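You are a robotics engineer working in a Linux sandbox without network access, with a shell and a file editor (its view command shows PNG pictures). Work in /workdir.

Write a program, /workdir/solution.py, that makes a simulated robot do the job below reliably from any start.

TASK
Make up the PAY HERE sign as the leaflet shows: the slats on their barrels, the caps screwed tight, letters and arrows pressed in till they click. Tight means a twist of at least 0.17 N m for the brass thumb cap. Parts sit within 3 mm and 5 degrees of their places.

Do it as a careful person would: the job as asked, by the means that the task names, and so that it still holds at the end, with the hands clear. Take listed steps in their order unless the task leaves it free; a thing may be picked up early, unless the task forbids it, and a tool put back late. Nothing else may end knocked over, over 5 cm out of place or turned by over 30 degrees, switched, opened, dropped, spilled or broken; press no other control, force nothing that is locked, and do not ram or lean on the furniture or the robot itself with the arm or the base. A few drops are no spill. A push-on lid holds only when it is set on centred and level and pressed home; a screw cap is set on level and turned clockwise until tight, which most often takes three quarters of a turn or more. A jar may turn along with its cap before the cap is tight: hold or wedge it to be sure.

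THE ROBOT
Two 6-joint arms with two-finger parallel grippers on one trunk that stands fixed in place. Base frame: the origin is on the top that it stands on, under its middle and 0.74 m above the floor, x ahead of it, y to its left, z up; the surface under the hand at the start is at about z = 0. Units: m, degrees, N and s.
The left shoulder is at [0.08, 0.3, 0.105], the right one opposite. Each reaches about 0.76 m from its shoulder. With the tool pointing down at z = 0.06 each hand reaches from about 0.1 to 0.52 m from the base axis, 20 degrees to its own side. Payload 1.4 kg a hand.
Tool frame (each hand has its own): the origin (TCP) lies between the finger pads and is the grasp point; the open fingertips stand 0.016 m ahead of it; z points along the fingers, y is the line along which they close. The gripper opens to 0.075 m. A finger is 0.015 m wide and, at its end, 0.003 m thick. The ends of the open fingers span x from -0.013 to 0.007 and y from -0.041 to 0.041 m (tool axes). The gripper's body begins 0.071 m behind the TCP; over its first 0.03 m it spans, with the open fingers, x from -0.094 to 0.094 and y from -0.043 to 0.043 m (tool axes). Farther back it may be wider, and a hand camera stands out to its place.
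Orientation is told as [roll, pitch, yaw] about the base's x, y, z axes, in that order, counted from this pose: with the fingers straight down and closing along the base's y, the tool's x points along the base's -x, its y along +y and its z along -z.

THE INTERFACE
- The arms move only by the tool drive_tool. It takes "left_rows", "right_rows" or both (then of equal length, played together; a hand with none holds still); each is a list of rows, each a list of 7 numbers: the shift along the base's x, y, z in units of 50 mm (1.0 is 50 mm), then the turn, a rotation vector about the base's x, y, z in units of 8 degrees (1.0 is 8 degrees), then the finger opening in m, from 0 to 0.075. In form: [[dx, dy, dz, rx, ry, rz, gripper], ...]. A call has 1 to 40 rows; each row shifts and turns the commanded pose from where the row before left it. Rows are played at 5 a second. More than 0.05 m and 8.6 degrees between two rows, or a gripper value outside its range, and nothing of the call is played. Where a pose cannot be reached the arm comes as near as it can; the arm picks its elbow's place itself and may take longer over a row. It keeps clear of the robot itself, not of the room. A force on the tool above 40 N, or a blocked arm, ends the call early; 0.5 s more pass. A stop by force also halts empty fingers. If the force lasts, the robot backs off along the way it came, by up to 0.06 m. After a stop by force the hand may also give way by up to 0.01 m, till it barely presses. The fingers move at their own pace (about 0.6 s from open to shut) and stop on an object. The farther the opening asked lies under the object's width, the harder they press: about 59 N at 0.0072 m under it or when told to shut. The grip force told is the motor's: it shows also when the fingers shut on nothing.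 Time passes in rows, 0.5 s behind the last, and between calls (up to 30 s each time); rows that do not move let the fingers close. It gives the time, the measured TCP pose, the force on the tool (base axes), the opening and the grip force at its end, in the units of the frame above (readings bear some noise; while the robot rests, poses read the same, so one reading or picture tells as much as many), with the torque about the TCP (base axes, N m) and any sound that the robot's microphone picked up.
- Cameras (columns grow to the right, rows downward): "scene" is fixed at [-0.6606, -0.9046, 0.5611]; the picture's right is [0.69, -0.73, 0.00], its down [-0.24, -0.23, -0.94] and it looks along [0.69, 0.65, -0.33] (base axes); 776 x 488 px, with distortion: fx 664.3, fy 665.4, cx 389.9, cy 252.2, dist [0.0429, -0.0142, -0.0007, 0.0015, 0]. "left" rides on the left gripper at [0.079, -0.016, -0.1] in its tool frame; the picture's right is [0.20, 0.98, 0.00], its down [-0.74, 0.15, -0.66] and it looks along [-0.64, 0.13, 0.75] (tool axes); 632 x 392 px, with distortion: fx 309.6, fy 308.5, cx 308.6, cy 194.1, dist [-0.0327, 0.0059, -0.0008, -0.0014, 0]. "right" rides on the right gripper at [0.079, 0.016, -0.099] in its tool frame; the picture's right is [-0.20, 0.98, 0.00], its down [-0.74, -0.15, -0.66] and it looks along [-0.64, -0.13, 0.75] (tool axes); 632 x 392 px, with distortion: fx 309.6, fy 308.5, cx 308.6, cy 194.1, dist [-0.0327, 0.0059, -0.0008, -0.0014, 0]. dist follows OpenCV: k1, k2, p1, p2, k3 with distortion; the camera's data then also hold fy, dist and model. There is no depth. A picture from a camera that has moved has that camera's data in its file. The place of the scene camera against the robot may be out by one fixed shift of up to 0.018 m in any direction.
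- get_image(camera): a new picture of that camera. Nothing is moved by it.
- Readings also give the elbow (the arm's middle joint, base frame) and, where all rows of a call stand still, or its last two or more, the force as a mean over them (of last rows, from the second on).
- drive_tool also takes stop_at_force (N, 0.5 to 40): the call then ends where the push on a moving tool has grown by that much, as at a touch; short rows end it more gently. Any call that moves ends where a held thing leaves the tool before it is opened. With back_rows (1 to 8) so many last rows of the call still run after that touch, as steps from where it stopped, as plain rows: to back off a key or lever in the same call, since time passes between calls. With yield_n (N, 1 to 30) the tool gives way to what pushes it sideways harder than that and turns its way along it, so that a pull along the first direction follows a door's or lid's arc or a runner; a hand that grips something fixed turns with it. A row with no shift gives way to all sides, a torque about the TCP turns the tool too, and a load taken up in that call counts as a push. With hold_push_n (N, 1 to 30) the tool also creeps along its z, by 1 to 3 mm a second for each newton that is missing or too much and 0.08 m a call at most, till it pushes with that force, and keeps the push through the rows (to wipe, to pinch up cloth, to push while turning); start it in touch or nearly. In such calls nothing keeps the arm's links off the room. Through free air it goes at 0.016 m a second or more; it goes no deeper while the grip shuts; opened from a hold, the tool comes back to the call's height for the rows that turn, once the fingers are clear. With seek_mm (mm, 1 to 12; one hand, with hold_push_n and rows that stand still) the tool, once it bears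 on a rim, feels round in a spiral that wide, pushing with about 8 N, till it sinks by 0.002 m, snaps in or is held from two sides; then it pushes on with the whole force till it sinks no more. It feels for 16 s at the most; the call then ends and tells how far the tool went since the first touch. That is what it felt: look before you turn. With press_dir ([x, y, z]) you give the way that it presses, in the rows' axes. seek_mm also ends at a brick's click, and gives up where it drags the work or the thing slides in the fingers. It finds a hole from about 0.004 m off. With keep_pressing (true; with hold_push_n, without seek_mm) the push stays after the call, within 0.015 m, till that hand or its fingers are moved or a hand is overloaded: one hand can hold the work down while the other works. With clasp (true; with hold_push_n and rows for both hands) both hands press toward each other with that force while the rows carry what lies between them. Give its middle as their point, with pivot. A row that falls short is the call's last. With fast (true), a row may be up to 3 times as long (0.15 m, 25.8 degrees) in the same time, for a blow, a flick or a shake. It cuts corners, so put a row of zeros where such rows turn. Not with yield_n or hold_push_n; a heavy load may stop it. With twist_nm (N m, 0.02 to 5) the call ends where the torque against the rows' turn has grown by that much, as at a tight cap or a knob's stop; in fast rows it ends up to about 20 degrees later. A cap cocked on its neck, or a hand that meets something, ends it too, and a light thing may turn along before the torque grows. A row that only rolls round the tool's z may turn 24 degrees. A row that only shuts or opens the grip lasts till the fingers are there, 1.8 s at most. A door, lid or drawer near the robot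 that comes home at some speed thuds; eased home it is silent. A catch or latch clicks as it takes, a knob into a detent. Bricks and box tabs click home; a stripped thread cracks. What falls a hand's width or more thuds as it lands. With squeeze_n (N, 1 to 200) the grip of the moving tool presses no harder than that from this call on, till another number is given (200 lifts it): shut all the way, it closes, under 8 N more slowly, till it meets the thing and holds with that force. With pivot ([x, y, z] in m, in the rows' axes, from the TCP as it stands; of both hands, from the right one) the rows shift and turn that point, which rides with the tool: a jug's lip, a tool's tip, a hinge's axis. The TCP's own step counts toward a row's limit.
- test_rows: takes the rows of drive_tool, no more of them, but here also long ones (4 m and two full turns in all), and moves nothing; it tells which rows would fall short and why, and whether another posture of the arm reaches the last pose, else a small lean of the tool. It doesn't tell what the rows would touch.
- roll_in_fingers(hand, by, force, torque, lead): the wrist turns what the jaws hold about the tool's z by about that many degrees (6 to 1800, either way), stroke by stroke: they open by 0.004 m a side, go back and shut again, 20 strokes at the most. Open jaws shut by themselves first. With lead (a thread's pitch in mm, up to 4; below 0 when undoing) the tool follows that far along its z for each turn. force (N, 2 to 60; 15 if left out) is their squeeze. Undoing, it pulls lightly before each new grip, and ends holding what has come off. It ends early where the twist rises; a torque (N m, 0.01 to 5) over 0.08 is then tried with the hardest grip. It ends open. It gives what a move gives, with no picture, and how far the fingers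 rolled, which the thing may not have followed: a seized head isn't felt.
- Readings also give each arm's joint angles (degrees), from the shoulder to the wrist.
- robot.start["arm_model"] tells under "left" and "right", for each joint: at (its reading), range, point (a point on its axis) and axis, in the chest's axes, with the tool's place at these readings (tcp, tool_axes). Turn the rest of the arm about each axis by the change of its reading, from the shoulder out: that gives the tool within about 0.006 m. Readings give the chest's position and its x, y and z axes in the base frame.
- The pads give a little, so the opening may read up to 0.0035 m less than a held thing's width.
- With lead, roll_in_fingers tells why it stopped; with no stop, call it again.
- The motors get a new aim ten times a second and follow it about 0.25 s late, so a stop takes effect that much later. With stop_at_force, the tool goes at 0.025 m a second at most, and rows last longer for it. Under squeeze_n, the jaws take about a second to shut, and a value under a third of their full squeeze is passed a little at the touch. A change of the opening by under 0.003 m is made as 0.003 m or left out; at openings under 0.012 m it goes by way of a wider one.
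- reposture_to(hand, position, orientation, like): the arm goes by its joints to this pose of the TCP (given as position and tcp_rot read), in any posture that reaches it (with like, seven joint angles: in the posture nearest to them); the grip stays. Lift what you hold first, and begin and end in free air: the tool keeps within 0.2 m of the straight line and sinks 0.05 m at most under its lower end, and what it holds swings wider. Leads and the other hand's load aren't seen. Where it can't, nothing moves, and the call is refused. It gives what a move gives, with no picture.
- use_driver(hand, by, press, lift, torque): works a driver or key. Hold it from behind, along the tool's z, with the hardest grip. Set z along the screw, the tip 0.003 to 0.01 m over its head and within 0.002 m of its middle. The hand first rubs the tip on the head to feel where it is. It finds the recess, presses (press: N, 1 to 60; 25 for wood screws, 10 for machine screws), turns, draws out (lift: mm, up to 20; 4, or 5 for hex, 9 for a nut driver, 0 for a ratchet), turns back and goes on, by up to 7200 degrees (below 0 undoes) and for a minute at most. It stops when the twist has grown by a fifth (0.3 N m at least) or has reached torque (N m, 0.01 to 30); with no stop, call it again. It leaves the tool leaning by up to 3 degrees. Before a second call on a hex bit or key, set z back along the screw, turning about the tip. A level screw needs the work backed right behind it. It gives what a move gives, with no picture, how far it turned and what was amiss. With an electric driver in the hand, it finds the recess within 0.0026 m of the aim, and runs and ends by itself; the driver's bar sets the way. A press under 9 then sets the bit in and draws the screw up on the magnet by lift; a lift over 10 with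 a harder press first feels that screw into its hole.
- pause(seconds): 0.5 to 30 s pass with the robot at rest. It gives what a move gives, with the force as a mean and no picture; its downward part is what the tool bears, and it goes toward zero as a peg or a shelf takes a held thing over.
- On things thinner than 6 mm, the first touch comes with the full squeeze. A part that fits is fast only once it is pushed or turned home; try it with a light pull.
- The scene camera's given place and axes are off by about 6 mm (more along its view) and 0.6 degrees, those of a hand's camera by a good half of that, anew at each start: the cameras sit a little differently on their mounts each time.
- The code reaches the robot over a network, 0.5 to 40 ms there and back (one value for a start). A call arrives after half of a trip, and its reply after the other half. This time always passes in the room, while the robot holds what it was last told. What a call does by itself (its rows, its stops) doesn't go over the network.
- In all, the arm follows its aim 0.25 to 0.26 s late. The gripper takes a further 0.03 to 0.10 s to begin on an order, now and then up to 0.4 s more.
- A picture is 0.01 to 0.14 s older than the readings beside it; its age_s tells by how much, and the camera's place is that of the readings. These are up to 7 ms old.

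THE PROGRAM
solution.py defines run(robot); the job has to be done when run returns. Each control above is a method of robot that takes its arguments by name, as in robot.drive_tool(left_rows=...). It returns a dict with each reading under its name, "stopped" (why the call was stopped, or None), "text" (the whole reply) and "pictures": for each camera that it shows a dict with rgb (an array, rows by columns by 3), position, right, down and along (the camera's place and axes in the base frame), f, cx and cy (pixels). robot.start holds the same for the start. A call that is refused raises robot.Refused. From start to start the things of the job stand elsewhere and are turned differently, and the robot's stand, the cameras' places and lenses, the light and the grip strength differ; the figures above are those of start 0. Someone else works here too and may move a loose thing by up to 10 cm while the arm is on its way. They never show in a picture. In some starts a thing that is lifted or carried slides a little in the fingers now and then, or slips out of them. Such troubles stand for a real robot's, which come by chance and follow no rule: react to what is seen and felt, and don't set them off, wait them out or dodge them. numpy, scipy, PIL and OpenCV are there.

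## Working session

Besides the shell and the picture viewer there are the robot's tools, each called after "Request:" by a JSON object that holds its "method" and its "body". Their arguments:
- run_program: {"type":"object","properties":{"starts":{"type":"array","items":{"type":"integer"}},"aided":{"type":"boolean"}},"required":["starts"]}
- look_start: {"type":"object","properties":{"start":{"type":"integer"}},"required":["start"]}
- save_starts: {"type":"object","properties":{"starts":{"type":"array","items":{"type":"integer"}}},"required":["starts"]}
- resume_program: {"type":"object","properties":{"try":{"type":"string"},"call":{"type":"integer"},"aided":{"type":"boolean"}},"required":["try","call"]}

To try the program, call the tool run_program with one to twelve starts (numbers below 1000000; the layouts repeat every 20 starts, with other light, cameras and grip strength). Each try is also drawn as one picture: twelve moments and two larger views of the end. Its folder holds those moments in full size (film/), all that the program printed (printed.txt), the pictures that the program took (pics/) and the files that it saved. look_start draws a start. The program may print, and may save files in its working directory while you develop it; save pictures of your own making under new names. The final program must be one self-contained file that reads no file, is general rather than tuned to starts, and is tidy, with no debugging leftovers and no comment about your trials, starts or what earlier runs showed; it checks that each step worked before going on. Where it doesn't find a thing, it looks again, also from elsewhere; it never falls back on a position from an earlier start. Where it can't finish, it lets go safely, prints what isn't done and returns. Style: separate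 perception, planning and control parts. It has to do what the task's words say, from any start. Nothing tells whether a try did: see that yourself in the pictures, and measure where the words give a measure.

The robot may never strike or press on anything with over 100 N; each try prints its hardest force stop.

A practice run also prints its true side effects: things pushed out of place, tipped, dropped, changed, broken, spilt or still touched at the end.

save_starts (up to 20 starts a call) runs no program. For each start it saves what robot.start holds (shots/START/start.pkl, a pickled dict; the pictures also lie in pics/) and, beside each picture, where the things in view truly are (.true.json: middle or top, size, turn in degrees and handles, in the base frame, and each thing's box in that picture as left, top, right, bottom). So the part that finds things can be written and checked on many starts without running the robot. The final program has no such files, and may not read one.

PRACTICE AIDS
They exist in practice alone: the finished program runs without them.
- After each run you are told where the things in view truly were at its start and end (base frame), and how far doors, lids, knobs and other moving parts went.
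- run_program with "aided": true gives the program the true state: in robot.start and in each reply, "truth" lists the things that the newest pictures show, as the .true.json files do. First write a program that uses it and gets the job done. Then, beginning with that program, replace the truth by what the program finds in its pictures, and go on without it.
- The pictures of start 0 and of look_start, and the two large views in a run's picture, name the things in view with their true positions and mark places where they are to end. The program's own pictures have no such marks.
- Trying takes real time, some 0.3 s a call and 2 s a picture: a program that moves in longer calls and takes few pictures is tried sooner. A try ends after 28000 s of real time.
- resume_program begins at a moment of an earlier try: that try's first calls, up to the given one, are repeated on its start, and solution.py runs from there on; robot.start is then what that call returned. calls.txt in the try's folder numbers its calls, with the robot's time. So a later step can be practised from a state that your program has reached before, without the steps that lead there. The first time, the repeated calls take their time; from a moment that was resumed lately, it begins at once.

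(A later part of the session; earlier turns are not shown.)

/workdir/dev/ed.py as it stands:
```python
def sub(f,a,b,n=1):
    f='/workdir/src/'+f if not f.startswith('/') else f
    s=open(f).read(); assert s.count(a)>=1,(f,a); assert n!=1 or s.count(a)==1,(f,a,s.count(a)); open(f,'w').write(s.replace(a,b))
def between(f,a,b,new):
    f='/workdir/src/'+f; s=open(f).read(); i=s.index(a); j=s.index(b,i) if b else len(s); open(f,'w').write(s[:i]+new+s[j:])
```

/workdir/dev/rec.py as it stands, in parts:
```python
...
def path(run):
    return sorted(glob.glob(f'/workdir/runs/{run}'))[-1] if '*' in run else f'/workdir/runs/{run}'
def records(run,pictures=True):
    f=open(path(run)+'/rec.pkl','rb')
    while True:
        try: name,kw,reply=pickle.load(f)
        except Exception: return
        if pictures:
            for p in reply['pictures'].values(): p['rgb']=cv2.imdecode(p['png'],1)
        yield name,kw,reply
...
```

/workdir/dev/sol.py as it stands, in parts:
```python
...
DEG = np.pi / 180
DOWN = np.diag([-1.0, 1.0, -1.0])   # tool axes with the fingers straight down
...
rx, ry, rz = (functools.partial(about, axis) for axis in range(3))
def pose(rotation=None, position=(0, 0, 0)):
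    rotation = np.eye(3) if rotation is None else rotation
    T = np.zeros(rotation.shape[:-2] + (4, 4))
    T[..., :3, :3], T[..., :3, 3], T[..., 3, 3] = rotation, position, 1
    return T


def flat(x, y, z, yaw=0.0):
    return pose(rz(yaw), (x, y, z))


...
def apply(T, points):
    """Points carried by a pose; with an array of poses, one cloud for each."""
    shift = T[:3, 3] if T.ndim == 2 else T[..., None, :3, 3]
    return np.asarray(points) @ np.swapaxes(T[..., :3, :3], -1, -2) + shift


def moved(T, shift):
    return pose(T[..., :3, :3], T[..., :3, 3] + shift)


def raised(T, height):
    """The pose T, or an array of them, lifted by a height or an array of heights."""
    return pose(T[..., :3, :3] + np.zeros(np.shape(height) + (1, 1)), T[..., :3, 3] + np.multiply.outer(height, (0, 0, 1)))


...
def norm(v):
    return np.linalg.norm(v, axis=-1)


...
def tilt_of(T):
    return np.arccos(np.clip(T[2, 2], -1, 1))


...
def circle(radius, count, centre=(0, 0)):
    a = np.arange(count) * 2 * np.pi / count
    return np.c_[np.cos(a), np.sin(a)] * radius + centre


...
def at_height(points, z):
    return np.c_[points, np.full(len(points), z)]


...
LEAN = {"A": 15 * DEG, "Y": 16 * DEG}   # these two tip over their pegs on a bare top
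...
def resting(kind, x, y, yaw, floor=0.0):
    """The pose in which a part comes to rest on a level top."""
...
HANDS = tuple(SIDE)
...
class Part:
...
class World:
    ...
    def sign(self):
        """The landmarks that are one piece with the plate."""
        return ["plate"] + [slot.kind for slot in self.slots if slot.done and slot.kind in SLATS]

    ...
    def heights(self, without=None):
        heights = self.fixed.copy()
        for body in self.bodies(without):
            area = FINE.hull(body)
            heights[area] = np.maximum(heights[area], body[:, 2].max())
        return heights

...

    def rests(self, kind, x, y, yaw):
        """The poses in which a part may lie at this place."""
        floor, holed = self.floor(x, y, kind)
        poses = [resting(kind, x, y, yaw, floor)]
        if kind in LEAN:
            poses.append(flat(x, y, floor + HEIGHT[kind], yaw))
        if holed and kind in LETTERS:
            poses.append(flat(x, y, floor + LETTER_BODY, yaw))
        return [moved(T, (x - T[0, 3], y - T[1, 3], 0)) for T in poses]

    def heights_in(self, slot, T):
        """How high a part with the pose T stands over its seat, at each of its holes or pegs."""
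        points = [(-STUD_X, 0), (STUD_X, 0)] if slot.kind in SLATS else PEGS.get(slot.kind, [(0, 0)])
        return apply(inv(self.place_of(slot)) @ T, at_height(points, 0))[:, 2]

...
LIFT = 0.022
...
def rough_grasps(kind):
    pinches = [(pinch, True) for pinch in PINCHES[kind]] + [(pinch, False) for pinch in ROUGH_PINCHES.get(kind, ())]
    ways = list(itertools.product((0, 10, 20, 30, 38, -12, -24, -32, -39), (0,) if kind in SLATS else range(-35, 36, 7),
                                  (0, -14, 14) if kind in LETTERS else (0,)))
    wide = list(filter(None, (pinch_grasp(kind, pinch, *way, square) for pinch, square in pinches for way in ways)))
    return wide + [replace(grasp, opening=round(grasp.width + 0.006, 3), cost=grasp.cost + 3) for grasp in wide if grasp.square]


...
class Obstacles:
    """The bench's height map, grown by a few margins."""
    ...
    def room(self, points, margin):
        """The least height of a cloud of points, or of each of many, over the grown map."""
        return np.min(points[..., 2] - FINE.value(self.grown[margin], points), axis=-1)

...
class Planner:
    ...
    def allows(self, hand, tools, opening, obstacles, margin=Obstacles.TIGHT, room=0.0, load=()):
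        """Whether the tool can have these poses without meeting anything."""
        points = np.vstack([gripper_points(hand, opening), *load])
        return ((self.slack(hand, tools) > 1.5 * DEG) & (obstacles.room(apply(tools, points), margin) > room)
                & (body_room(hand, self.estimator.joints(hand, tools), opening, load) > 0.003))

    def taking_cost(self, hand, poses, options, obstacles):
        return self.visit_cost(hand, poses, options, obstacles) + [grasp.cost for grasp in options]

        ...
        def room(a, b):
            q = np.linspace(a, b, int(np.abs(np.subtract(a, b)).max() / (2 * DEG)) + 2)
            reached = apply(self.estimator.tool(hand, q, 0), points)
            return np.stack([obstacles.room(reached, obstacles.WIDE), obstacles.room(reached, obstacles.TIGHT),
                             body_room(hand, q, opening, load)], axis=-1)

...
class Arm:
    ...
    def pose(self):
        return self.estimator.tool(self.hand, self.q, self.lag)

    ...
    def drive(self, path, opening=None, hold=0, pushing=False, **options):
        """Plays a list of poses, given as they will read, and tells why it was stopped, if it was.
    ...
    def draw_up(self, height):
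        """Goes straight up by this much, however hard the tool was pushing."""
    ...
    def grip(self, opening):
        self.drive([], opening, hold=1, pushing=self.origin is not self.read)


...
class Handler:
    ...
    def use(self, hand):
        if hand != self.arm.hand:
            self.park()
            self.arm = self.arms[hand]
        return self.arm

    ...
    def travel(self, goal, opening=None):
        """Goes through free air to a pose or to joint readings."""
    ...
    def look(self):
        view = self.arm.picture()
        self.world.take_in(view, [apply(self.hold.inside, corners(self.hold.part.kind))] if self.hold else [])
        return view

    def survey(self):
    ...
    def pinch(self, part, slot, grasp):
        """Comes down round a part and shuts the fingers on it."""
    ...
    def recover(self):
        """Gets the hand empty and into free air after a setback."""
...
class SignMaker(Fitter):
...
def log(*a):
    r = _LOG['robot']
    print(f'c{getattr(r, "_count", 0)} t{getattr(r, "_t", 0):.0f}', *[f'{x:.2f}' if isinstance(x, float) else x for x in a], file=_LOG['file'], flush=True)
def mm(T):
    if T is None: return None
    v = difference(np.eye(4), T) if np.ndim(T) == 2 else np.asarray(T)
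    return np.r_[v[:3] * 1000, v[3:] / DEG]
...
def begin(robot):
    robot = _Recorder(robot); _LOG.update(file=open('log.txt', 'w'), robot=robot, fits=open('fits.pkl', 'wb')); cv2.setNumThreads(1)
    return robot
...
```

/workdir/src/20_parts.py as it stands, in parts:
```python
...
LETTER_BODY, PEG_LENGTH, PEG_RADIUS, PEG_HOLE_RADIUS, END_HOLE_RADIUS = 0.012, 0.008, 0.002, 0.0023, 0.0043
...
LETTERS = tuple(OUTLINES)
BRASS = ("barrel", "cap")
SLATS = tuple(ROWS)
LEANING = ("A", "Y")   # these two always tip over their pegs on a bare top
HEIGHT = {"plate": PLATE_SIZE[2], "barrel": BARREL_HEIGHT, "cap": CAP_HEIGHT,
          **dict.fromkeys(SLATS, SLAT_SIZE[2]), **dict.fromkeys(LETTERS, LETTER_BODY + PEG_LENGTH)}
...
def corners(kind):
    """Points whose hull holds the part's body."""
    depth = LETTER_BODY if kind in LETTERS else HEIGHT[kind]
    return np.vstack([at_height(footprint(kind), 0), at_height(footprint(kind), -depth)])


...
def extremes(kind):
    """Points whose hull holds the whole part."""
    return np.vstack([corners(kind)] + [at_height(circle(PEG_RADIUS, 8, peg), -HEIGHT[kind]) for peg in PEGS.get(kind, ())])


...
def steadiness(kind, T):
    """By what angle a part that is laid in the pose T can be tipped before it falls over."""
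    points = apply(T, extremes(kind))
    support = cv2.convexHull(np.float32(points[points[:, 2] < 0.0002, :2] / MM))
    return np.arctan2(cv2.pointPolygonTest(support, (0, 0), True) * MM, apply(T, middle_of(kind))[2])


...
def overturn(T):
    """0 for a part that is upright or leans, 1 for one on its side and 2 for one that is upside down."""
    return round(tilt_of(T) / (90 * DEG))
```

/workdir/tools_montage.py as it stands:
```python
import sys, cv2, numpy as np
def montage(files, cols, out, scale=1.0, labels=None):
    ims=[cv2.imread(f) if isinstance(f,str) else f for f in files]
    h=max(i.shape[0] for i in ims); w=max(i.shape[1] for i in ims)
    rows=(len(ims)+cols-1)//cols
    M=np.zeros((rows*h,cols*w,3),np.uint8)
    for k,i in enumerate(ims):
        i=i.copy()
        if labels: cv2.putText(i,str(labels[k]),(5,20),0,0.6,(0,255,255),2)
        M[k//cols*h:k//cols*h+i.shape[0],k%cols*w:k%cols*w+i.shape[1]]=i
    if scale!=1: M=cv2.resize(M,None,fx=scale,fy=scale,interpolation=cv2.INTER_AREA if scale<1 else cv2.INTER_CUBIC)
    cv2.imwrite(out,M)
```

```bash
cd /workdir/dev; cat rec.py; cat showc.py; cat tr.py; cat tail_letters.py; cat ed.py
```

```text
import pickle,cv2,glob,numpy as np
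def path(run):
    return sorted(glob.glob(f'/workdir/runs/{run}'))[-1] if '*' in run else f'/workdir/runs/{run}'
def records(run,pictures=True):
    f=open(path(run)+'/rec.pkl','rb')
    while True:
        try: name,kw,reply=pickle.load(f)
        except Exception: return
        if pictures:
            for p in reply['pictures'].values(): p['rgb']=cv2.imdecode(p['png'],1)
        yield name,kw,reply
class Done(BaseException): pass
class Replay:
    class Refused(Exception): pass
    def __init__(s,run):
        s.it=records(run); s.start=next(s.it)[2]; s._count=0; s._t=0
    def __getattr__(s,name):
        def call(**k):
            try: n,kw,r=next(s.it)
            except StopIteration: raise Done('end of record')
            s._count+=1
            if n!=name or k.get('camera')!=kw.get('camera'): raise Done(f'call {s._count}: {name} but recorded {n}')
            return r
        return call
"""showc.py cols scale crop run:call run:call ... -> tmp/a.png ; crop=1 shows the finger region only; fits of that call are overlaid when crop<0"""
import sys,cv2,numpy as np,pickle
sys.path.insert(0,'/workdir')
from tools_montage import montage
from rec import *
from sol import *
cols,scale,crop=int(sys.argv[1]),float(sys.argv[2]),int(sys.argv[3]); want={}
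items=[]
for a in sys.argv[4:]:
    run,cs=a.split(':')
    for c in cs.split(','): items.append((run,int(c)))
got={}
for run in {r for r,_ in items}:
    cs={c for r,c in items if r==run}
    for i,(n,k,r) in enumerate(records(run,False)):
        if i in cs:
            if n!='get_image': print('no picture',run,i); continue
            got[run,i]=(k['camera'],r['pictures'][k['camera']])
def fits(run,c):
    f=open(path(run)+'/fits.pkl','rb')
    while True:
        try: x=pickle.load(f)
        except Exception: return
        if x[0]==c: yield x[1:]
ims=[];labels=[]
for it in items:
    if it not in got: continue
    h,p=got[it]; p['rgb']=cv2.imdecode(p['png'],1); im=cv2.resize(p['rgb'][...,::-1],None,fx=scale,fy=scale,interpolation=cv2.INTER_CUBIC)
    if crop<0:
        v=View(h,p,0.02)
        for kind,X in fits(*it):
            for u in v.project(apply(X,model_edges(kind,inv(X)[:3,3]).points)):
                if np.all(np.abs(u)<2000): cv2.circle(im,tuple(np.round((u+.5)*scale-.5).astype(int)),0 if scale<2.5 else 1,(255,0,255),-1)
    if abs(crop)==1: im=im[int(90*scale):int(250*scale),int(215*scale):int(405*scale)]
    ims.append(np.ascontiguousarray(im[::-1,::-1])); labels.append(f'{it[0][-2:]} c{it[1]}')
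montage(ims,cols,'/workdir/tmp/a.png',labels=labels,scale=1)
"""tr.py RUN name a b: true poses of the things whose name holds this word, when they change"""
import sys
from rec import *
last=None
for i,(n,k,r) in enumerate(records(sys.argv[1],False)):
    if i>int(sys.argv[4]): break
    if i<int(sys.argv[3]): continue
    s=' '.join(f"{np.round(np.array(t['centre'])*1000).astype(int).tolist()}y{t['yaw']:.0f}t{t['tilt']}".replace(' ','') for t in r.get('truth') or [] if sys.argv[2] in t['name'])
    if s and s!=last: print(i,s); last=s


def run(robot):
    robot = begin(robot)
    maker = SignMaker(robot)
    maker.survey()
    w = maker.world
    for slot in w.steps[1]:
        slot.done = True
    for slot in w.steps[0] + w.steps[2]:
        w.slots.remove(slot)
    w.sign = lambda: ["plate"]
    w.stock = lambda: w.loose
    w.slot_under = lambda part: next((s for s in w.slots if s.kind == part.kind and not s.done and w.sits_in(s, part.pose)), None)
    w.missing = lambda: set()
    globals()['TRIPS_PER_STEP'] = 7
    maker.complete(w.steps[3] + w.steps[4])
    log('END')
def sub(f,a,b,n=1):
    f='/workdir/src/'+f if not f.startswith('/') else f
    s=open(f).read(); assert s.count(a)>=1,(f,a); assert n!=1 or s.count(a)==1,(f,a,s.count(a)); open(f,'w').write(s.replace(a,b))
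def between(f,a,b,new):
    f='/workdir/src/'+f; s=open(f).read(); i=s.index(a); j=s.index(b,i) if b else len(s); open(f,'w').write(s[:i]+new+s[j:])
```

```bash
cd /workdir/dev; python3 showc.py 3 1 2 016_start24:746,753 016_start26:909 016_start29:677,706 2>&1 | tail -3; ls ../runs | tr '\n' ' ' | tail -c 1500; df -h /workdir | tail -1
```

```text
002_start1 003_start0 004_start2 004_start5 004_start8 005_start12 005_start3 005_start8 005_start9 006_start8 007_start0 007_start1 007_start2 007_start3 007_start4 007_start5 007_start6 007_start7 007_start8 007_start9 008_start3 008_start5 009_start1 009_start3 009_start5 009_start7 010_start1 010_start2 010_start3 010_start4 010_start5 010_start6 010_start7 010_start8 010_start9 011_start10 011_start11 011_start12 011_start13 011_start14 011_start15 011_start16 011_start17 011_start18 011_start19 012_start0 012_start1 012_start2 012_start3 012_start4 012_start5 012_start6 012_start7 012_start8 012_start9 013_start4 014_start10 014_start11 014_start12 014_start13 014_start14 014_start15 014_start16 014_start17 014_start18 014_start19 015_start12 015_start14 015_start16 016_start20 016_start21 016_start22 016_start23 016_start24 016_start25 016_start26 016_start27 016_start28 016_start29 sol_009.py /dev/vda        252G  8.1G   74G  10% /
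```

View /workdir/tmp/a.png

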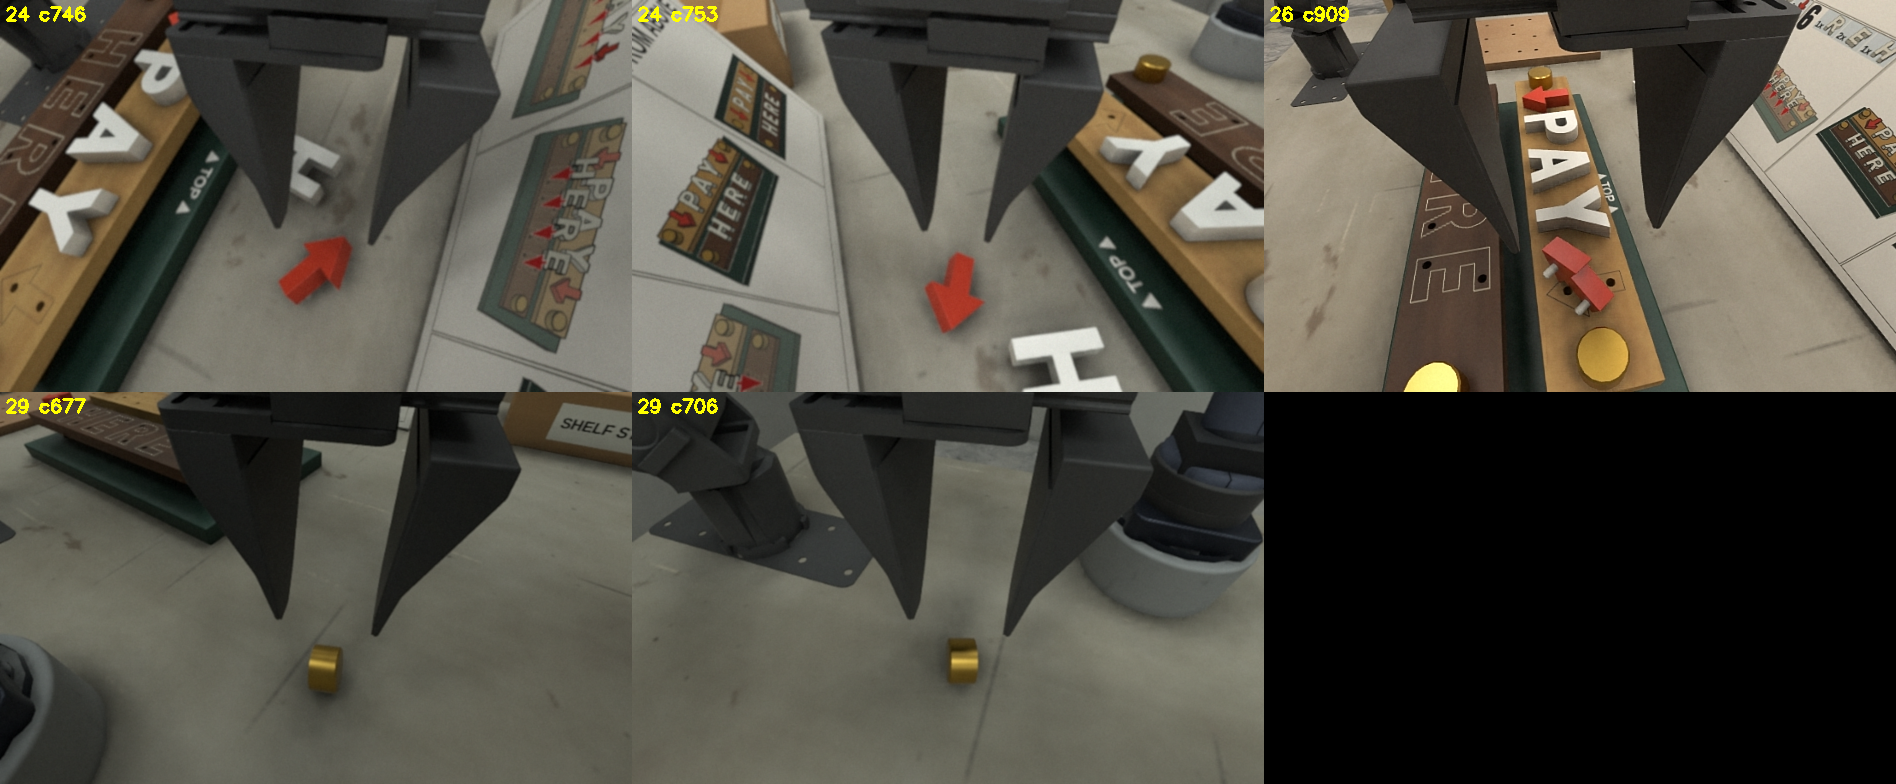

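```bash
cd /workdir/dev; cat > slips.py <<'E'
import sys,glob,os
from rec import *
for run in sorted(glob.glob('/workdir/runs/01[0-9]_start*')):
    run=os.path.basename(run); last={}; ev=[]; tilted={}
    for i,(n,k,r) in enumerate(records(run,False)):
        if r.get('stopped') and 'left the tool' in r['stopped']: ev.append(i)
        for t in r.get('truth') or []:
            last[t['name']]=t
            if isinstance(t.get('tilt'),(int,float)) and t['tilt']>20 : tilted.setdefault(t['name'],[]).append((i,t['tilt']))
    out=[]
    for nme,l in tilted.items():
        if len(l)>2 and max(x[1] for x in l)>22: out.append(f"{nme}@{l[0][0]}:{l[-1][1]}")
    if ev or out: print(run,'slips',ev,out)
E
python3 slips.py
```

```text
010_start1 slips [65] []
010_start6 slips [63] []
012_start1 slips [] ['brass thumb cap@291:90']
012_start3 slips [] ['red arrow@469:27', 'y-shaped letter@469:180', 'r-shaped letter@490:180']
012_start5 slips [112] []
012_start6 slips [166] []
012_start7 slips [] ['red arrow@704:27']Traceback (most recent call last):
  File "/workdir/dev/slips.py", line 5, in <module>
    for i,(n,k,r) in enumerate(records(run,False)):
                     ~~~~~~~~~^^^^^^^^^^^^^^^^^^^^
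  File "/workdir/dev/rec.py", line 5, in records
    f=open(path(run)+'/rec.pkl','rb')
FileNotFoundError: [Errno 2] No such file or directory: '/workdir/runs/013_start4/rec.pkl'
```

```bash
cd /workdir/dev; sed -i "s/for run in sorted(glob.glob('\/workdir\/runs\/01\[0-9\]_start\*')):/for run in sorted(os.path.dirname(p) for p in glob.glob('\/workdir\/runs\/'+sys.argv[1]+'_start*\/rec.pkl')):/" slips.py; python3 slips.py '01[4-9]'; grep -h "slipped\|SLID" ../runs/016_start*/log.txt | cut -c1-150 | head -40
```

```text
014_start10 slips [] ['red arrow@770:27']
014_start11 slips [] ['red arrow@696:27', 'p-shaped letter@841:34']
014_start12 slips [] ['red arrow@729:27']
014_start13 slips [] ['brass thumb cap@520:85']
014_start15 slips [832] []
014_start16 slips [] ['brass thumb cap@384:33']
014_start19 slips [] ['red arrow@796:30']
016_start20 slips [] ['red arrow@833:22']
016_start21 slips [127, 249, 301] ['walnut slat@301:23']
016_start22 slips [62, 167] ['brass barrel@62:90']
016_start24 slips [] ['red arrow@743:27']
016_start26 slips [] ['red arrow@888:90']
016_start29 slips [367, 554] ['brass thumb cap@554:85']
c1144 t1768   feel E [ -0.9  -0.4   4.9  -1.2 -10.1   1.8] SLID w 23.80
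c127 t184 SETBACK the part slipped out of the fingers
c249 t358 SETBACK the part slipped out of the fingers
c301 t441 SETBACK the part slipped out of the fingers
c978 t1664   feel R [ 0.3 -0.1  3.7  0.5 -8.7  0.5] SLID w 30.40
c62 t88 SETBACK the part slipped out of the fingers
c167 t331 SETBACK the part slipped out of the fingers
c225 t315   feel walnut [-0.1 -0.2  4.4 -0.  -0.6 -0.4] SLID w 55.40
c755 t1360   feel arrow [ 0.9 -0.7 -0.6  0.   1.4 -0.2] SLID w 11.10
c876 t1553   feel E [ 2.4  0.4  2.   0.3 -4.8 -0.2] SLID w 43.00
c158 t228   feel barrel [-3.6  0.3 -1.1 -1.3  0.7 -0.4] SLID w 17.70
c880 t1467   feel E [ -4.7   0.5   1.9   1.7 -15.8  -0.4] SLID w 43.20
c830 t1279   feel arrow [-0.6 -0.5  0.7 -4.  -0.9 -2.2] SLID w 10.90
c1013 t1554   feel arrow [ 0.1 -0.4 -1.2 -1.4  0.1 13.8] SLID w 26.00
c1249 t1900   feel E [ 0.7 -0.8 -3.9  0.3  2.1 -0.5] SLID w 23.90
c367 t557 SETBACK the part slipped out of the fingers
c554 t942 SETBACK the part slipped out of the fingers
```

```bash
cd /workdir; grep -n "LEAN\b\|resting(" -r src dev/t5.py dev/mock.py; diff tmp/src_016/20_parts.py src/20_parts.py | head -60; cat dev/t5.py; cat dev/mock.py
```

```text
src/50_finding.py:178:        way = (1, 0, 0) if (eye - corner)[1] * side > 0 else (np.sin(LEAFLET_LEAN), 0, np.cos(LEAFLET_LEAN))
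src/50_finding.py:225:        heights[under] = np.minimum(0.02 + behind[under] / np.tan(LEAFLET_LEAN), 0.35)
src/50_finding.py:307:    fit = fit_edges(view, edges_from, start, spread(5, 0.6 * give, max(3 * (kind in LEAN), 0.7 * np.sqrt(give)), 8), cover, (3, 2, 1.5))
src/50_finding.py:343:    steady = fit_from(last, anchor, np.array([1, 0.4, 0.6, 0.6, 1.5 if kind in SLATS + tuple(LEAN) else 0.7, 0.8]) if firm else loose)
src/20_parts.py:14:PEGBOARD_HEIGHT, BOX_HEIGHT, LEAFLET_WIDTH, LEAFLET_LEAN = 0.012, 0.07, 0.42, 15 * DEG
src/60_planning.py:219:        rested = places[::same] @ resting(slot.kind, 0, 0, 0, -HEIGHT[slot.kind])
src/55_world.py:114:        poses = [resting(kind, x, y, yaw, floor)]
src/55_world.py:115:        if kind in LEAN:
dev/t5.py:12:            line+=f' {p.quality:.2f}'+((f'({norm(tr[0]["centre"]-c)*1000:.0f}'+(f',{wrap(yaw_of(T)-tr[0]["yaw"]*DEG)/DEG:.0f}°' if k in LETTERS else '')+(f',t{tilt_of(T)/DEG:.0f}/{tr[0]["tilt"]}' if k in LEAN else '')+')') if tr else (f'@{c[:2]}' if len(P)!=n else '(?)'))
13c13
< LETTER_BODY, PEG_LENGTH, PEG_HOLE_RADIUS, END_HOLE_RADIUS = 0.012, 0.008, 0.0023, 0.0043
---
> LETTER_BODY, PEG_LENGTH, PEG_RADIUS, PEG_HOLE_RADIUS, END_HOLE_RADIUS = 0.012, 0.008, 0.002, 0.0023, 0.0043
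49c49
< LEAN = {"A": 15 * DEG, "Y": 16 * DEG}   # these two tip over their pegs on a bare top
---
> LEANING = ("A", "Y")   # these two always tip over their pegs on a bare top
79,87c79,116
< def resting(kind, x, y, yaw, floor=0.0):
<     """The pose in which a part comes to rest on a level top."""
<     T = flat(x, y, floor + HEIGHT[kind], yaw)
<     if kind not in LEAN:
<         return T
<     high, low = at_height(PEGS[kind], -HEIGHT[kind])
<     axis = (low - high) / norm(low - high)
<     hinge = pose(None, high + np.cross(axis, (0, 0, 1)) * 0.002)
<     return T @ hinge @ pose(turn(axis * LEAN[kind])) @ inv(hinge)
---
> @functools.lru_cache(maxsize=None)
> def middle_of(kind):
>     """The centre of mass."""
>     outer, *holes = (cv2.moments(np.float32(ring / MM)) for ring in OUTLINES.get(kind, [footprint(kind)]))
>     area, x, y = (outer[m] - sum(hole[m] for hole in holes) for m in ("m00", "m10", "m01"))
>     return np.array([x / area * MM, y / area * MM, corners(kind)[:, 2].mean()])
> 
> 
> def extremes(kind):
>     """Points whose hull holds the whole part."""
>     return np.vstack([corners(kind)] + [at_height(circle(PEG_RADIUS, 8, peg), -HEIGHT[kind]) for peg in PEGS.get(kind, ())])
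> 
> 
> def laid(kind, down):
>     """The pose in which a part touches a top at the height 0 with this direction of its own downward."""
>     axis = np.cross(down, (0, 0, -1)) + (0, 1e-9, 0)
>     R = turn(axis / norm(axis) * np.arctan2(norm(axis), -down[2]))
>     return pose(R, (*-R[:2] @ middle_of(kind), -np.min(extremes(kind) @ R[2])))
> 
> 
> def steadiness(kind, T):
>     """By what angle a part that is laid in the pose T can be tipped before it falls over."""
>     points = apply(T, extremes(kind))
>     support = cv2.convexHull(np.float32(points[points[:, 2] < 0.0002, :2] / MM))
>     return np.arctan2(cv2.pointPolygonTest(support, (0, 0), True) * MM, apply(T, middle_of(kind))[2])
> 
> 
> @functools.lru_cache(maxsize=None)
> def stances(kind):
>     """The poses in which a part can rest on a level top, from the most upright one on."""
>     faces = np.unique(ConvexHull(extremes(kind)).equations[:, :3].round(4), axis=0)
>     poses = [laid(kind, down) for down in faces[np.argsort(faces[:, 2], kind="stable")]]
>     return [T for T in poses if steadiness(kind, T) > (0 if tilt_of(T) < 45 * DEG else 4 * DEG)]
> 
> 
> def overturn(T):
>     """0 for a part that is upright or leans, 1 for one on its side and 2 for one that is upside down."""
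>     return round(tilt_of(T) / (90 * DEG))
from util import *
import time,pickle,sol
sol._LOG['file']=open('/dev/null','w')
for s in eval(sys.argv[1]):
    V=[v for v in load_views(f'{"007" if s<10 else "011"}_start{s}')]; w=World(); t=time.time(); w.set_out(V); G=gauge(w,s); line=f'{s} {time.time()-t:.0f}s plate {yaw_of(w.estimator.poses["plate"])/DEG:.0f}'
    pickle.dump(w,open(f'../tmp/w{s}.pkl','wb'))
    for k,n in NEEDED.items():
        if k in SLATS: continue
        P=[p for p in w.loose if p.kind==k]; line+=f' | {k}'+(f' **{len(P)}/{n}**' if len(P)!=n else '')
        for p in P:
            T=G@p.pose; c=apply(T,(0,0,-HEIGHT[k]/2)); tr=[t for t in truth(s) if kind_of(t['name'])==k and norm(t['centre'][:2]-c[:2])<0.02]
            line+=f' {p.quality:.2f}'+((f'({norm(tr[0]["centre"]-c)*1000:.0f}'+(f',{wrap(yaw_of(T)-tr[0]["yaw"]*DEG)/DEG:.0f}°' if k in LETTERS else '')+(f',t{tilt_of(T)/DEG:.0f}/{tr[0]["tilt"]}' if k in LEAN else '')+')') if tr else (f'@{c[:2]}' if len(P)!=n else '(?)'))
    print(line,flush=True)
"""ideal robot, stubbed perception: catches slips in the control code and shows routes"""
from util import *
import pickle,time,sol
class Mock:
    def __init__(s,start):
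        s.start=start; s._count=0; s.r={k:v for k,v in start.items() if k!='pictures'}; s.T={}; s.t=0; s.turned=0
        for h in HANDS:
            a,b,c=np.array(start[h+'_tcp_rot'])*DEG; s.T[h]=pose(rz(c)@ry(b)@rx(a)@DOWN,start[h+'_position'])
    def drive_tool(s,**k):
        s._count+=1; h='left' if 'left_rows' in k else 'right'; rows=k[h+'_rows']; assert 1<=len(rows)<=40; s.t+=0.2*len(rows)+0.5
        for r in (rows[:2] if 'twist_nm' in k and s.turned>=5 else rows):
            assert norm(np.array(r[:3]))<=1.001 and norm(np.array(r[3:6]))<=1.07 and 0<=r[6]<=0.075
            s.T[h]=pose(turn(np.array(r[3:6])*8*DEG)@s.T[h][:3,:3],s.T[h][:3,3]+np.array(r[:3])*.05)
        r=dict(s.r,stopped=None,text='',t=s.t)
        r[h+'_position']=s.T[h][:3,3]; r[h+'_tcp_rot']=Rotation.from_matrix(s.T[h][:3,:3]@DOWN).as_euler('xyz',degrees=True); r[h+'_width']=max(rows[-1][6],s.width)
        r[h+'_moment']=[0,0,0.4 if s.turned>=6 else 0]
        s.r=dict(r)
        if 'hold_push_n' in k: r['heard']='snap'
        if 'twist_nm' in k:
            s.turned+=1
            if s.turned>=6: r['stopped']='torque'
        return r
for n in eval(sys.argv[1]):
    run=f'{"007" if n<10 else "011"}_start{n}'; V=load_views(run); t0=time.time()
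    R=Mock(next(records(run))[2]); R.width=0; sol._LOG.update(file=open(f'../tmp/mock{n}.txt','w'),robot=R); M=SignMaker(R)
    w=pickle.load(open(f'../tmp/w{n}.pkl','rb')); M.world=w; M.planner=Planner(w)
    for a in M.arms.values(): a.estimator=w.estimator; a.swing(mirrored(a.hand,PARKED))
    M.survey=lambda:None; sol.checkpoint=lambda *a:None
    def look():
        v=w.last_view[M.arm.hand]; v.camera=M.arm.pose@v.mount; R.t+=1.4; return v
    M.look=look; w.find_again=lambda v,p:True; sol.in_fingers=lambda v,k,a,b,f:(a,False)
    def spot(v): w.doubt*=1-0.85*clearness(v,v.camera,v.cover(grow=15))
    w.spot_parts=spot
    pinch=M.pinch
    def p2(part,slot,g): R.width=g.width; R.turned=0; pinch(part,slot,g)
    M.pinch=p2
    rel=M.release
    def r3(T): R.width=0; rel(T)
    M.release=r3
    hgt=M.height
    M.height=lambda:(0.004 if M.hold.part.kind=='cap' else hgt())
    route=M.planner.route
    def r2(hand,a,b,opening,load=()):
        way=route(hand,a,b,opening,load); ob=Obstacles(w.heights()); pts=np.vstack([gripper_points(hand,round(opening,2)),*load]); Q=[a]+way
        q=np.vstack([np.linspace(x,y,40) for x,y in zip(Q,Q[1:])]); room=ob.room(apply(w.estimator.tool(hand,q,0),pts),ob.TIGHT); br=body_room(hand,q,opening,load)
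        if room.min()<0.002 or br.min()<min(0.002,br[0],br[-1])-0.001:
            print('  route',n,hand,f'room {room.min()*1000:.0f} at {room.argmin()}/{len(q)} body {br.min()*1000:.0f} at {br.argmin()}',[np.round(x/DEG).astype(int).tolist() for x in Q])
        return way
    M.planner.route=r2
    try: M.make_sign(); M.withdraw()
    except Exception: import traceback; print(traceback.format_exc()[-300:])
    L=open(f'../tmp/mock{n}.txt').read().splitlines()
    print(n,f'cpu {time.time()-t0:.0f}s sim {R.t:.0f}s calls {R._count}','undone',[s.kind for s in w.slots if not s.done],'plans',sum('PLAN' in l for l in L),'search',sum('SEARCH' in l for l in L),[l for l in L if 'SETBACK' in l][:4],flush=True)
```

```bash
cd /workdir/dev; cat > e1.py <<'E'
from ed import *
between('20_parts.py','@functools.lru_cache(maxsize=None)\ndef stances','def overturn','''@functools.lru_cache(maxsize=None)
def stances(kind):
    """The poses in which a part can rest on a level top, from the most upright one on."""
    if kind not in LETTERS:
        return [laid(kind, down) for down in ((0, 0, -1), (1, 0, 0), (0, 0, 1))[:{"barrel": 2, "cap": 3}.get(kind, 1)]]
    faces, poses = ConvexHull(extremes(kind)).equations[:, :3], []
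    for T in (laid(kind, down) for down in faces[np.argsort(faces[:, 2])]):
        if steadiness(kind, T) > (0 if tilt_of(T) < 45 * DEG else 5 * DEG) and all(T[2, :3] @ S[2, :3] < 0.995 for S in poses):
            poses.append(T)
    return poses


''')
sub('50_finding.py','max(3 * (kind in LEAN), 0.7','max(3 * (tilt_of(guess) > 8 * DEG), 0.7')
sub('50_finding.py','SLATS + tuple(LEAN)','SLATS + LEANING')
between('55_world.py','    def rests(','    def heights_in','''    def rests(self, kind, x, y, yaw):
        """The poses in which a part may lie face up at this place: as it is set down, then leaning, then in holes."""
        floor, holed = self.floor(x, y, kind)
        poses = [T for T in stances(kind) if not overturn(T)]
        if kind in LEANING:
            poses.append(flat(0, 0, HEIGHT[kind]))
        if holed and kind in LETTERS:
            poses.append(flat(0, 0, LETTER_BODY))
        return [pose(rz(yaw) @ T[:3, :3], (x, y, floor + T[2, 3])) for T in poses]

''')
sub('60_planning.py','resting(slot.kind, 0, 0, 0, -HEIGHT[slot.kind])','raised(stances(slot.kind)[0], -HEIGHT[slot.kind])')
sub('/workdir/dev/t5.py','k in LEAN else','k in LEANING or tilt_of(T)>0.1 else')
E
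python3 e1.py; cd ..; python3 build.py; cd dev; python3 -c "
from sol import *
for k in LETTERS+BRASS+SLATS:
    print(k,[(round(tilt_of(T)/DEG),round(np.arctan2(-T[2,1],-T[2,0])/DEG),round(steadiness(k,T)/DEG) if k in LETTERS else '',round(apply(T,corners(k))[:,2].max()*1000)) for T in stances(k)])
"
```

```text
arrow [(0, 0, 8, 20), (28, 0, 20, 27), (28, -180, 20, 27), (55, -140, 7, 34), (55, -40, 7, 34), (90, -140, 23, 33), (90, 25, 22, 31), (90, 90, 15, 44), (90, 155, 22, 31), (90, -40, 23, 33), (180, 0, 67, 12)]
P [(0, 0, 6, 20), (26, -20, 20, 27), (27, 160, 18, 27), (90, -180, 26, 32), (90, 90, 17, 44), (90, 34, 6, 46), (90, -41, 21, 37), (180, 0, 64, 12)]
A [(15, -158, 28, 22), (53, 163, 11, 37), (63, -90, 5, 45), (90, -90, 17, 44), (90, 90, 13, 44), (90, 17, 25, 37), (90, 163, 25, 37), (180, 0, 65, 12)]
Y [(17, 163, 31, 22), (58, -17, 6, 37), (59, -163, 5, 37), (63, 90, 8, 45), (90, 90, 19, 44), (90, -17, 26, 35), (90, -90, 11, 44), (90, -163, 26, 35), (180, 0, 64, 12)]
H [(0, 0, 8, 20), (18, -144, 12, 28), (18, 36, 12, 28), (90, 0, 20, 33), (90, -180, 20, 33), (90, -90, 15, 44), (90, 90, 15, 44), (180, 0, 70, 12)]
E [(0, 0, 6, 20), (20, -26, 11, 27), (23, 154, 17, 28), (90, 0, 20, 29), (90, -180, 26, 29), (90, 90, 15, 44), (90, -90, 15, 44), (180, 0, 64, 12)]
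R [(0, 0, 8, 20), (19, -148, 13, 26), (23, 32, 16, 29), (90, 3, 19, 34), (90, -180, 22, 34), (90, -90, 15, 44), (90, 90, 9, 44), (90, 59, 6, 49), (180, 0, 68, 12)]
barrel [(0, 0, '', 20), (90, 0, '', 20)]
cap [(0, 0, '', 15), (90, 0, '', 25), (180, 0, '', 15)]
oak [(0, 0, '', 12)]
walnut [(0, 0, '', 12)]
```

```bash
cd /workdir/dev; grep -n "def kind_of" -A8 util.py; cat > tail_drop.py <<'E'


def kind_of(name):
    for word, kind in (("barrel", "barrel"), ("cap", "cap"), ("arrow", "arrow"), ("oak", "oak"), ("walnut", "walnut")):
        if word in name: return kind
    return name[0].upper() if "shaped" in name else None
def drop(m, rng, part):
    """drops the part at a free place, tells where"""
    w, pl = m.world, m.planner
    slot = next(s for s in w.slots if s.kind == part.kind)
    ob = Obstacles(w.heights(without=part)); natural = rng.random() < 0.4
    G = [g for g in rough_grasps(part.kind) if g.square]
    cost = np.array([pl.taking_cost(h, part.pose[None], G, ob)[0] - (0 if natural else np.array([abs(g.tilt) for g in G]) / (4 * DEG)) for h in HANDS])
    s, k = np.unravel_index(np.argmin(cost), cost.shape); g = G[k]
    m.use(HANDS[s]); m.pinch(part, slot, g); m.arm.draw_up(LIFT)
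    ob = Obstacles(w.heights()); best = (-1, None)
    for _ in range(1500):
        x, y = rng.uniform(0.14, 0.45), rng.uniform(-0.45, 0.45); fl = w.floor(x, y)[0]
        r = max([r for r in (0.02, 0.03, 0.04, 0.05, 0.06) if all(ob.room(at_height(circle(q, 24, (x, y)), fl), ob.NEAR) > -0.002 for q in np.arange(0, r + .001, 0.01))], default=0)
        tilt = rng.uniform(-25, 25) * DEG if natural else -np.sign(g.tilt + 1e-3) * rng.uniform(40, 60) * DEG
        T = pose(rz(rng.uniform(0, 7)) @ ry(-tilt) @ DOWN, (x, y, fl + (0.1 if natural else rng.uniform(0.055, 0.075))))
        if r > best[0] and pl.allows(m.arm.hand, T[None], g.opening, ob, ob.NEAR, 0.01)[0]: best = (r, T)
    m.travel(best[1]); m.hold = None; m.arm.grip(min(0.075, g.width + 0.025)); m.arm.drive([], hold=8)
    log('DROP', part.kind, 'natural' if natural else 'turned', best[0], mm(best[1])[:3])
    return best[1][:3, 3]
def viewpoint(m, rng, at, height, tilt):
    ob = Obstacles(m.world.heights())
    for _ in range(300):
        T = pose(rz(rng.uniform(0, 7)) @ ry(-tilt * DEG) @ DOWN, at + (0, 0, height))
        if height > 0.1: T = moved(T, np.r_[rng.uniform(-0.08, 0.08, 2), 0])
        if m.planner.allows(m.arm.hand, T[None], 0.045, ob, ob.NEAR, 0.008)[0]: return T
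def run(robot):
    robot = begin(robot)
    m = SignMaker(robot); m.survey(); w = m.world
    rng = np.random.default_rng(int(abs(robot.start['left_ft_force'][0]) * 1e3 + robot.start['left_position'][2] * 1e4))
    out = open('views.pkl', 'wb'); last = {}
    get = robot.get_image
    class Spy:
        def __getattr__(s, n):
            def call(**k):
                last['r'] = getattr(robot, n)(**k); return last['r']
            return call
    for a in m.arms.values(): a.robot = Spy()
    brass = [p for p in w.loose if p.kind in BRASS]; letters = [p for p in w.loose if p.kind in LETTERS]
    rng.shuffle(brass); rng.shuffle(letters)
    for part in letters[:6] + sorted(brass, key=lambda p: p.kind != 'cap')[:3] + [p for p in brass if p.kind == 'barrel'][:2]:
        try:
            at = drop(m, rng, part); ghost = Part(part.kind, flat(*at[:2], w.floor(*at[:2])[0] + 0.045)); w.loose.append(ghost)
            for height, tilt in ((0.16, 0), (0.075, 0), (0.07, 32), (0.07, -32), (0.05, 10)):
                T = viewpoint(m, rng, np.r_[ghost.pose[:2, 3], w.floor(*ghost.pose[:2, 3])[0] + 0.012], height, tilt)
                if T is None: continue
                m.travel(T, 0.045); view = m.look()
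                tr = [t for t in last['r'].get('truth') or [] if kind_of(t['name']) == part.kind and norm(np.array(t['centre'][:2]) - ghost.pose[:2, 3]) < 0.09]
                tr = min(tr, key=lambda t: norm(np.array(t['centre'][:2]) - ghost.pose[:2, 3]), default=None)
                if tr: ghost.pose = flat(*tr['centre'][:2], w.floor(*tr['centre'][:2])[0] + 0.04)
                log('  VIEW', height, tilt, tr and (np.round(np.array(tr['centre']) * 1000), tr['yaw'], tr['tilt']))
                _pickle.dump((robot._count, part.kind, id(ghost), tr, view.camera, view.mount, view.white, view.opening, w.floor(*ghost.pose[:2, 3])), out); out.flush()
            ghost.pose = raised(ghost.pose, -0.005)
        except Setback as e:
            log('SETBACK', e)
            with contextlib.suppress(Setback): m.recover()
    for v in w.last_view.values(): v.rgb = v.rgb[:1]
    _pickle.dump({'fixed': w.fixed, 'poses': w.estimator.poses}, open('world.pkl', 'wb'))
    log('END')
E
cat sol.py tail_drop.py > ../solution.py; python3 - <<'E'
import sys; sys.argv=['x']
from rec import *
for i,(n,k,r) in enumerate(records('016_start29',False)):
    if i==677: print(r['truth'][:3]); print([t['name'] for t in r['truth']])
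E
```

```text
37:def kind_of(n): return NAMES.get(n,n[0].upper() if 'shaped' in n else n)
38-def gauge(w,s):
39-    T={kind_of(t['name']):t for t in truth(s)}; a=np.array([complex(*w.estimator.poses[k][:2,3]) for k in SLATS]); b=np.array([complex(*T[k]['centre'][:2]) for k in SLATS])
40-    f=(b[1]-b[0])/(a[1]-a[0]); f/=abs(f); o=b.mean()-f*a.mean(); return flat(o.real,o.imag,0,np.angle(f))
41-NEEDED=Counter(s.kind for s in World().slots)
[{'name': 'brass barrel', 'centre': [0.298, 0.064, 0.028], 'size': [0.02, 0.02, 0.02], 'yaw': 140.0, 'tilt': 0, 'foot_top_z': [0.018, 0.038]}, {'name': 'brass barrel', 'centre': [0.226, 0.336, 0.028], 'size': [0.02, 0.02, 0.02], 'yaw': -35.0, 'tilt': 0, 'foot_top_z': [0.018, 0.038]}, {'name': 'brass barrel', 'centre': [0.301, 0.335, 0.028], 'size': [0.02, 0.02, 0.02], 'yaw': -8.0, 'tilt': 0, 'foot_top_z': [0.018, 0.038]}]
['brass barrel', 'brass barrel', 'brass barrel', 'brass barrel', 'oak slat', 'walnut slat', 'brass thumb cap', 'brass thumb cap', 'brass thumb cap', 'red arrow', 'p-shaped letter', 'a-shaped letter', 'y-shaped letter', 'red arrow', 'h-shaped letter', 'e-shaped letter']
```

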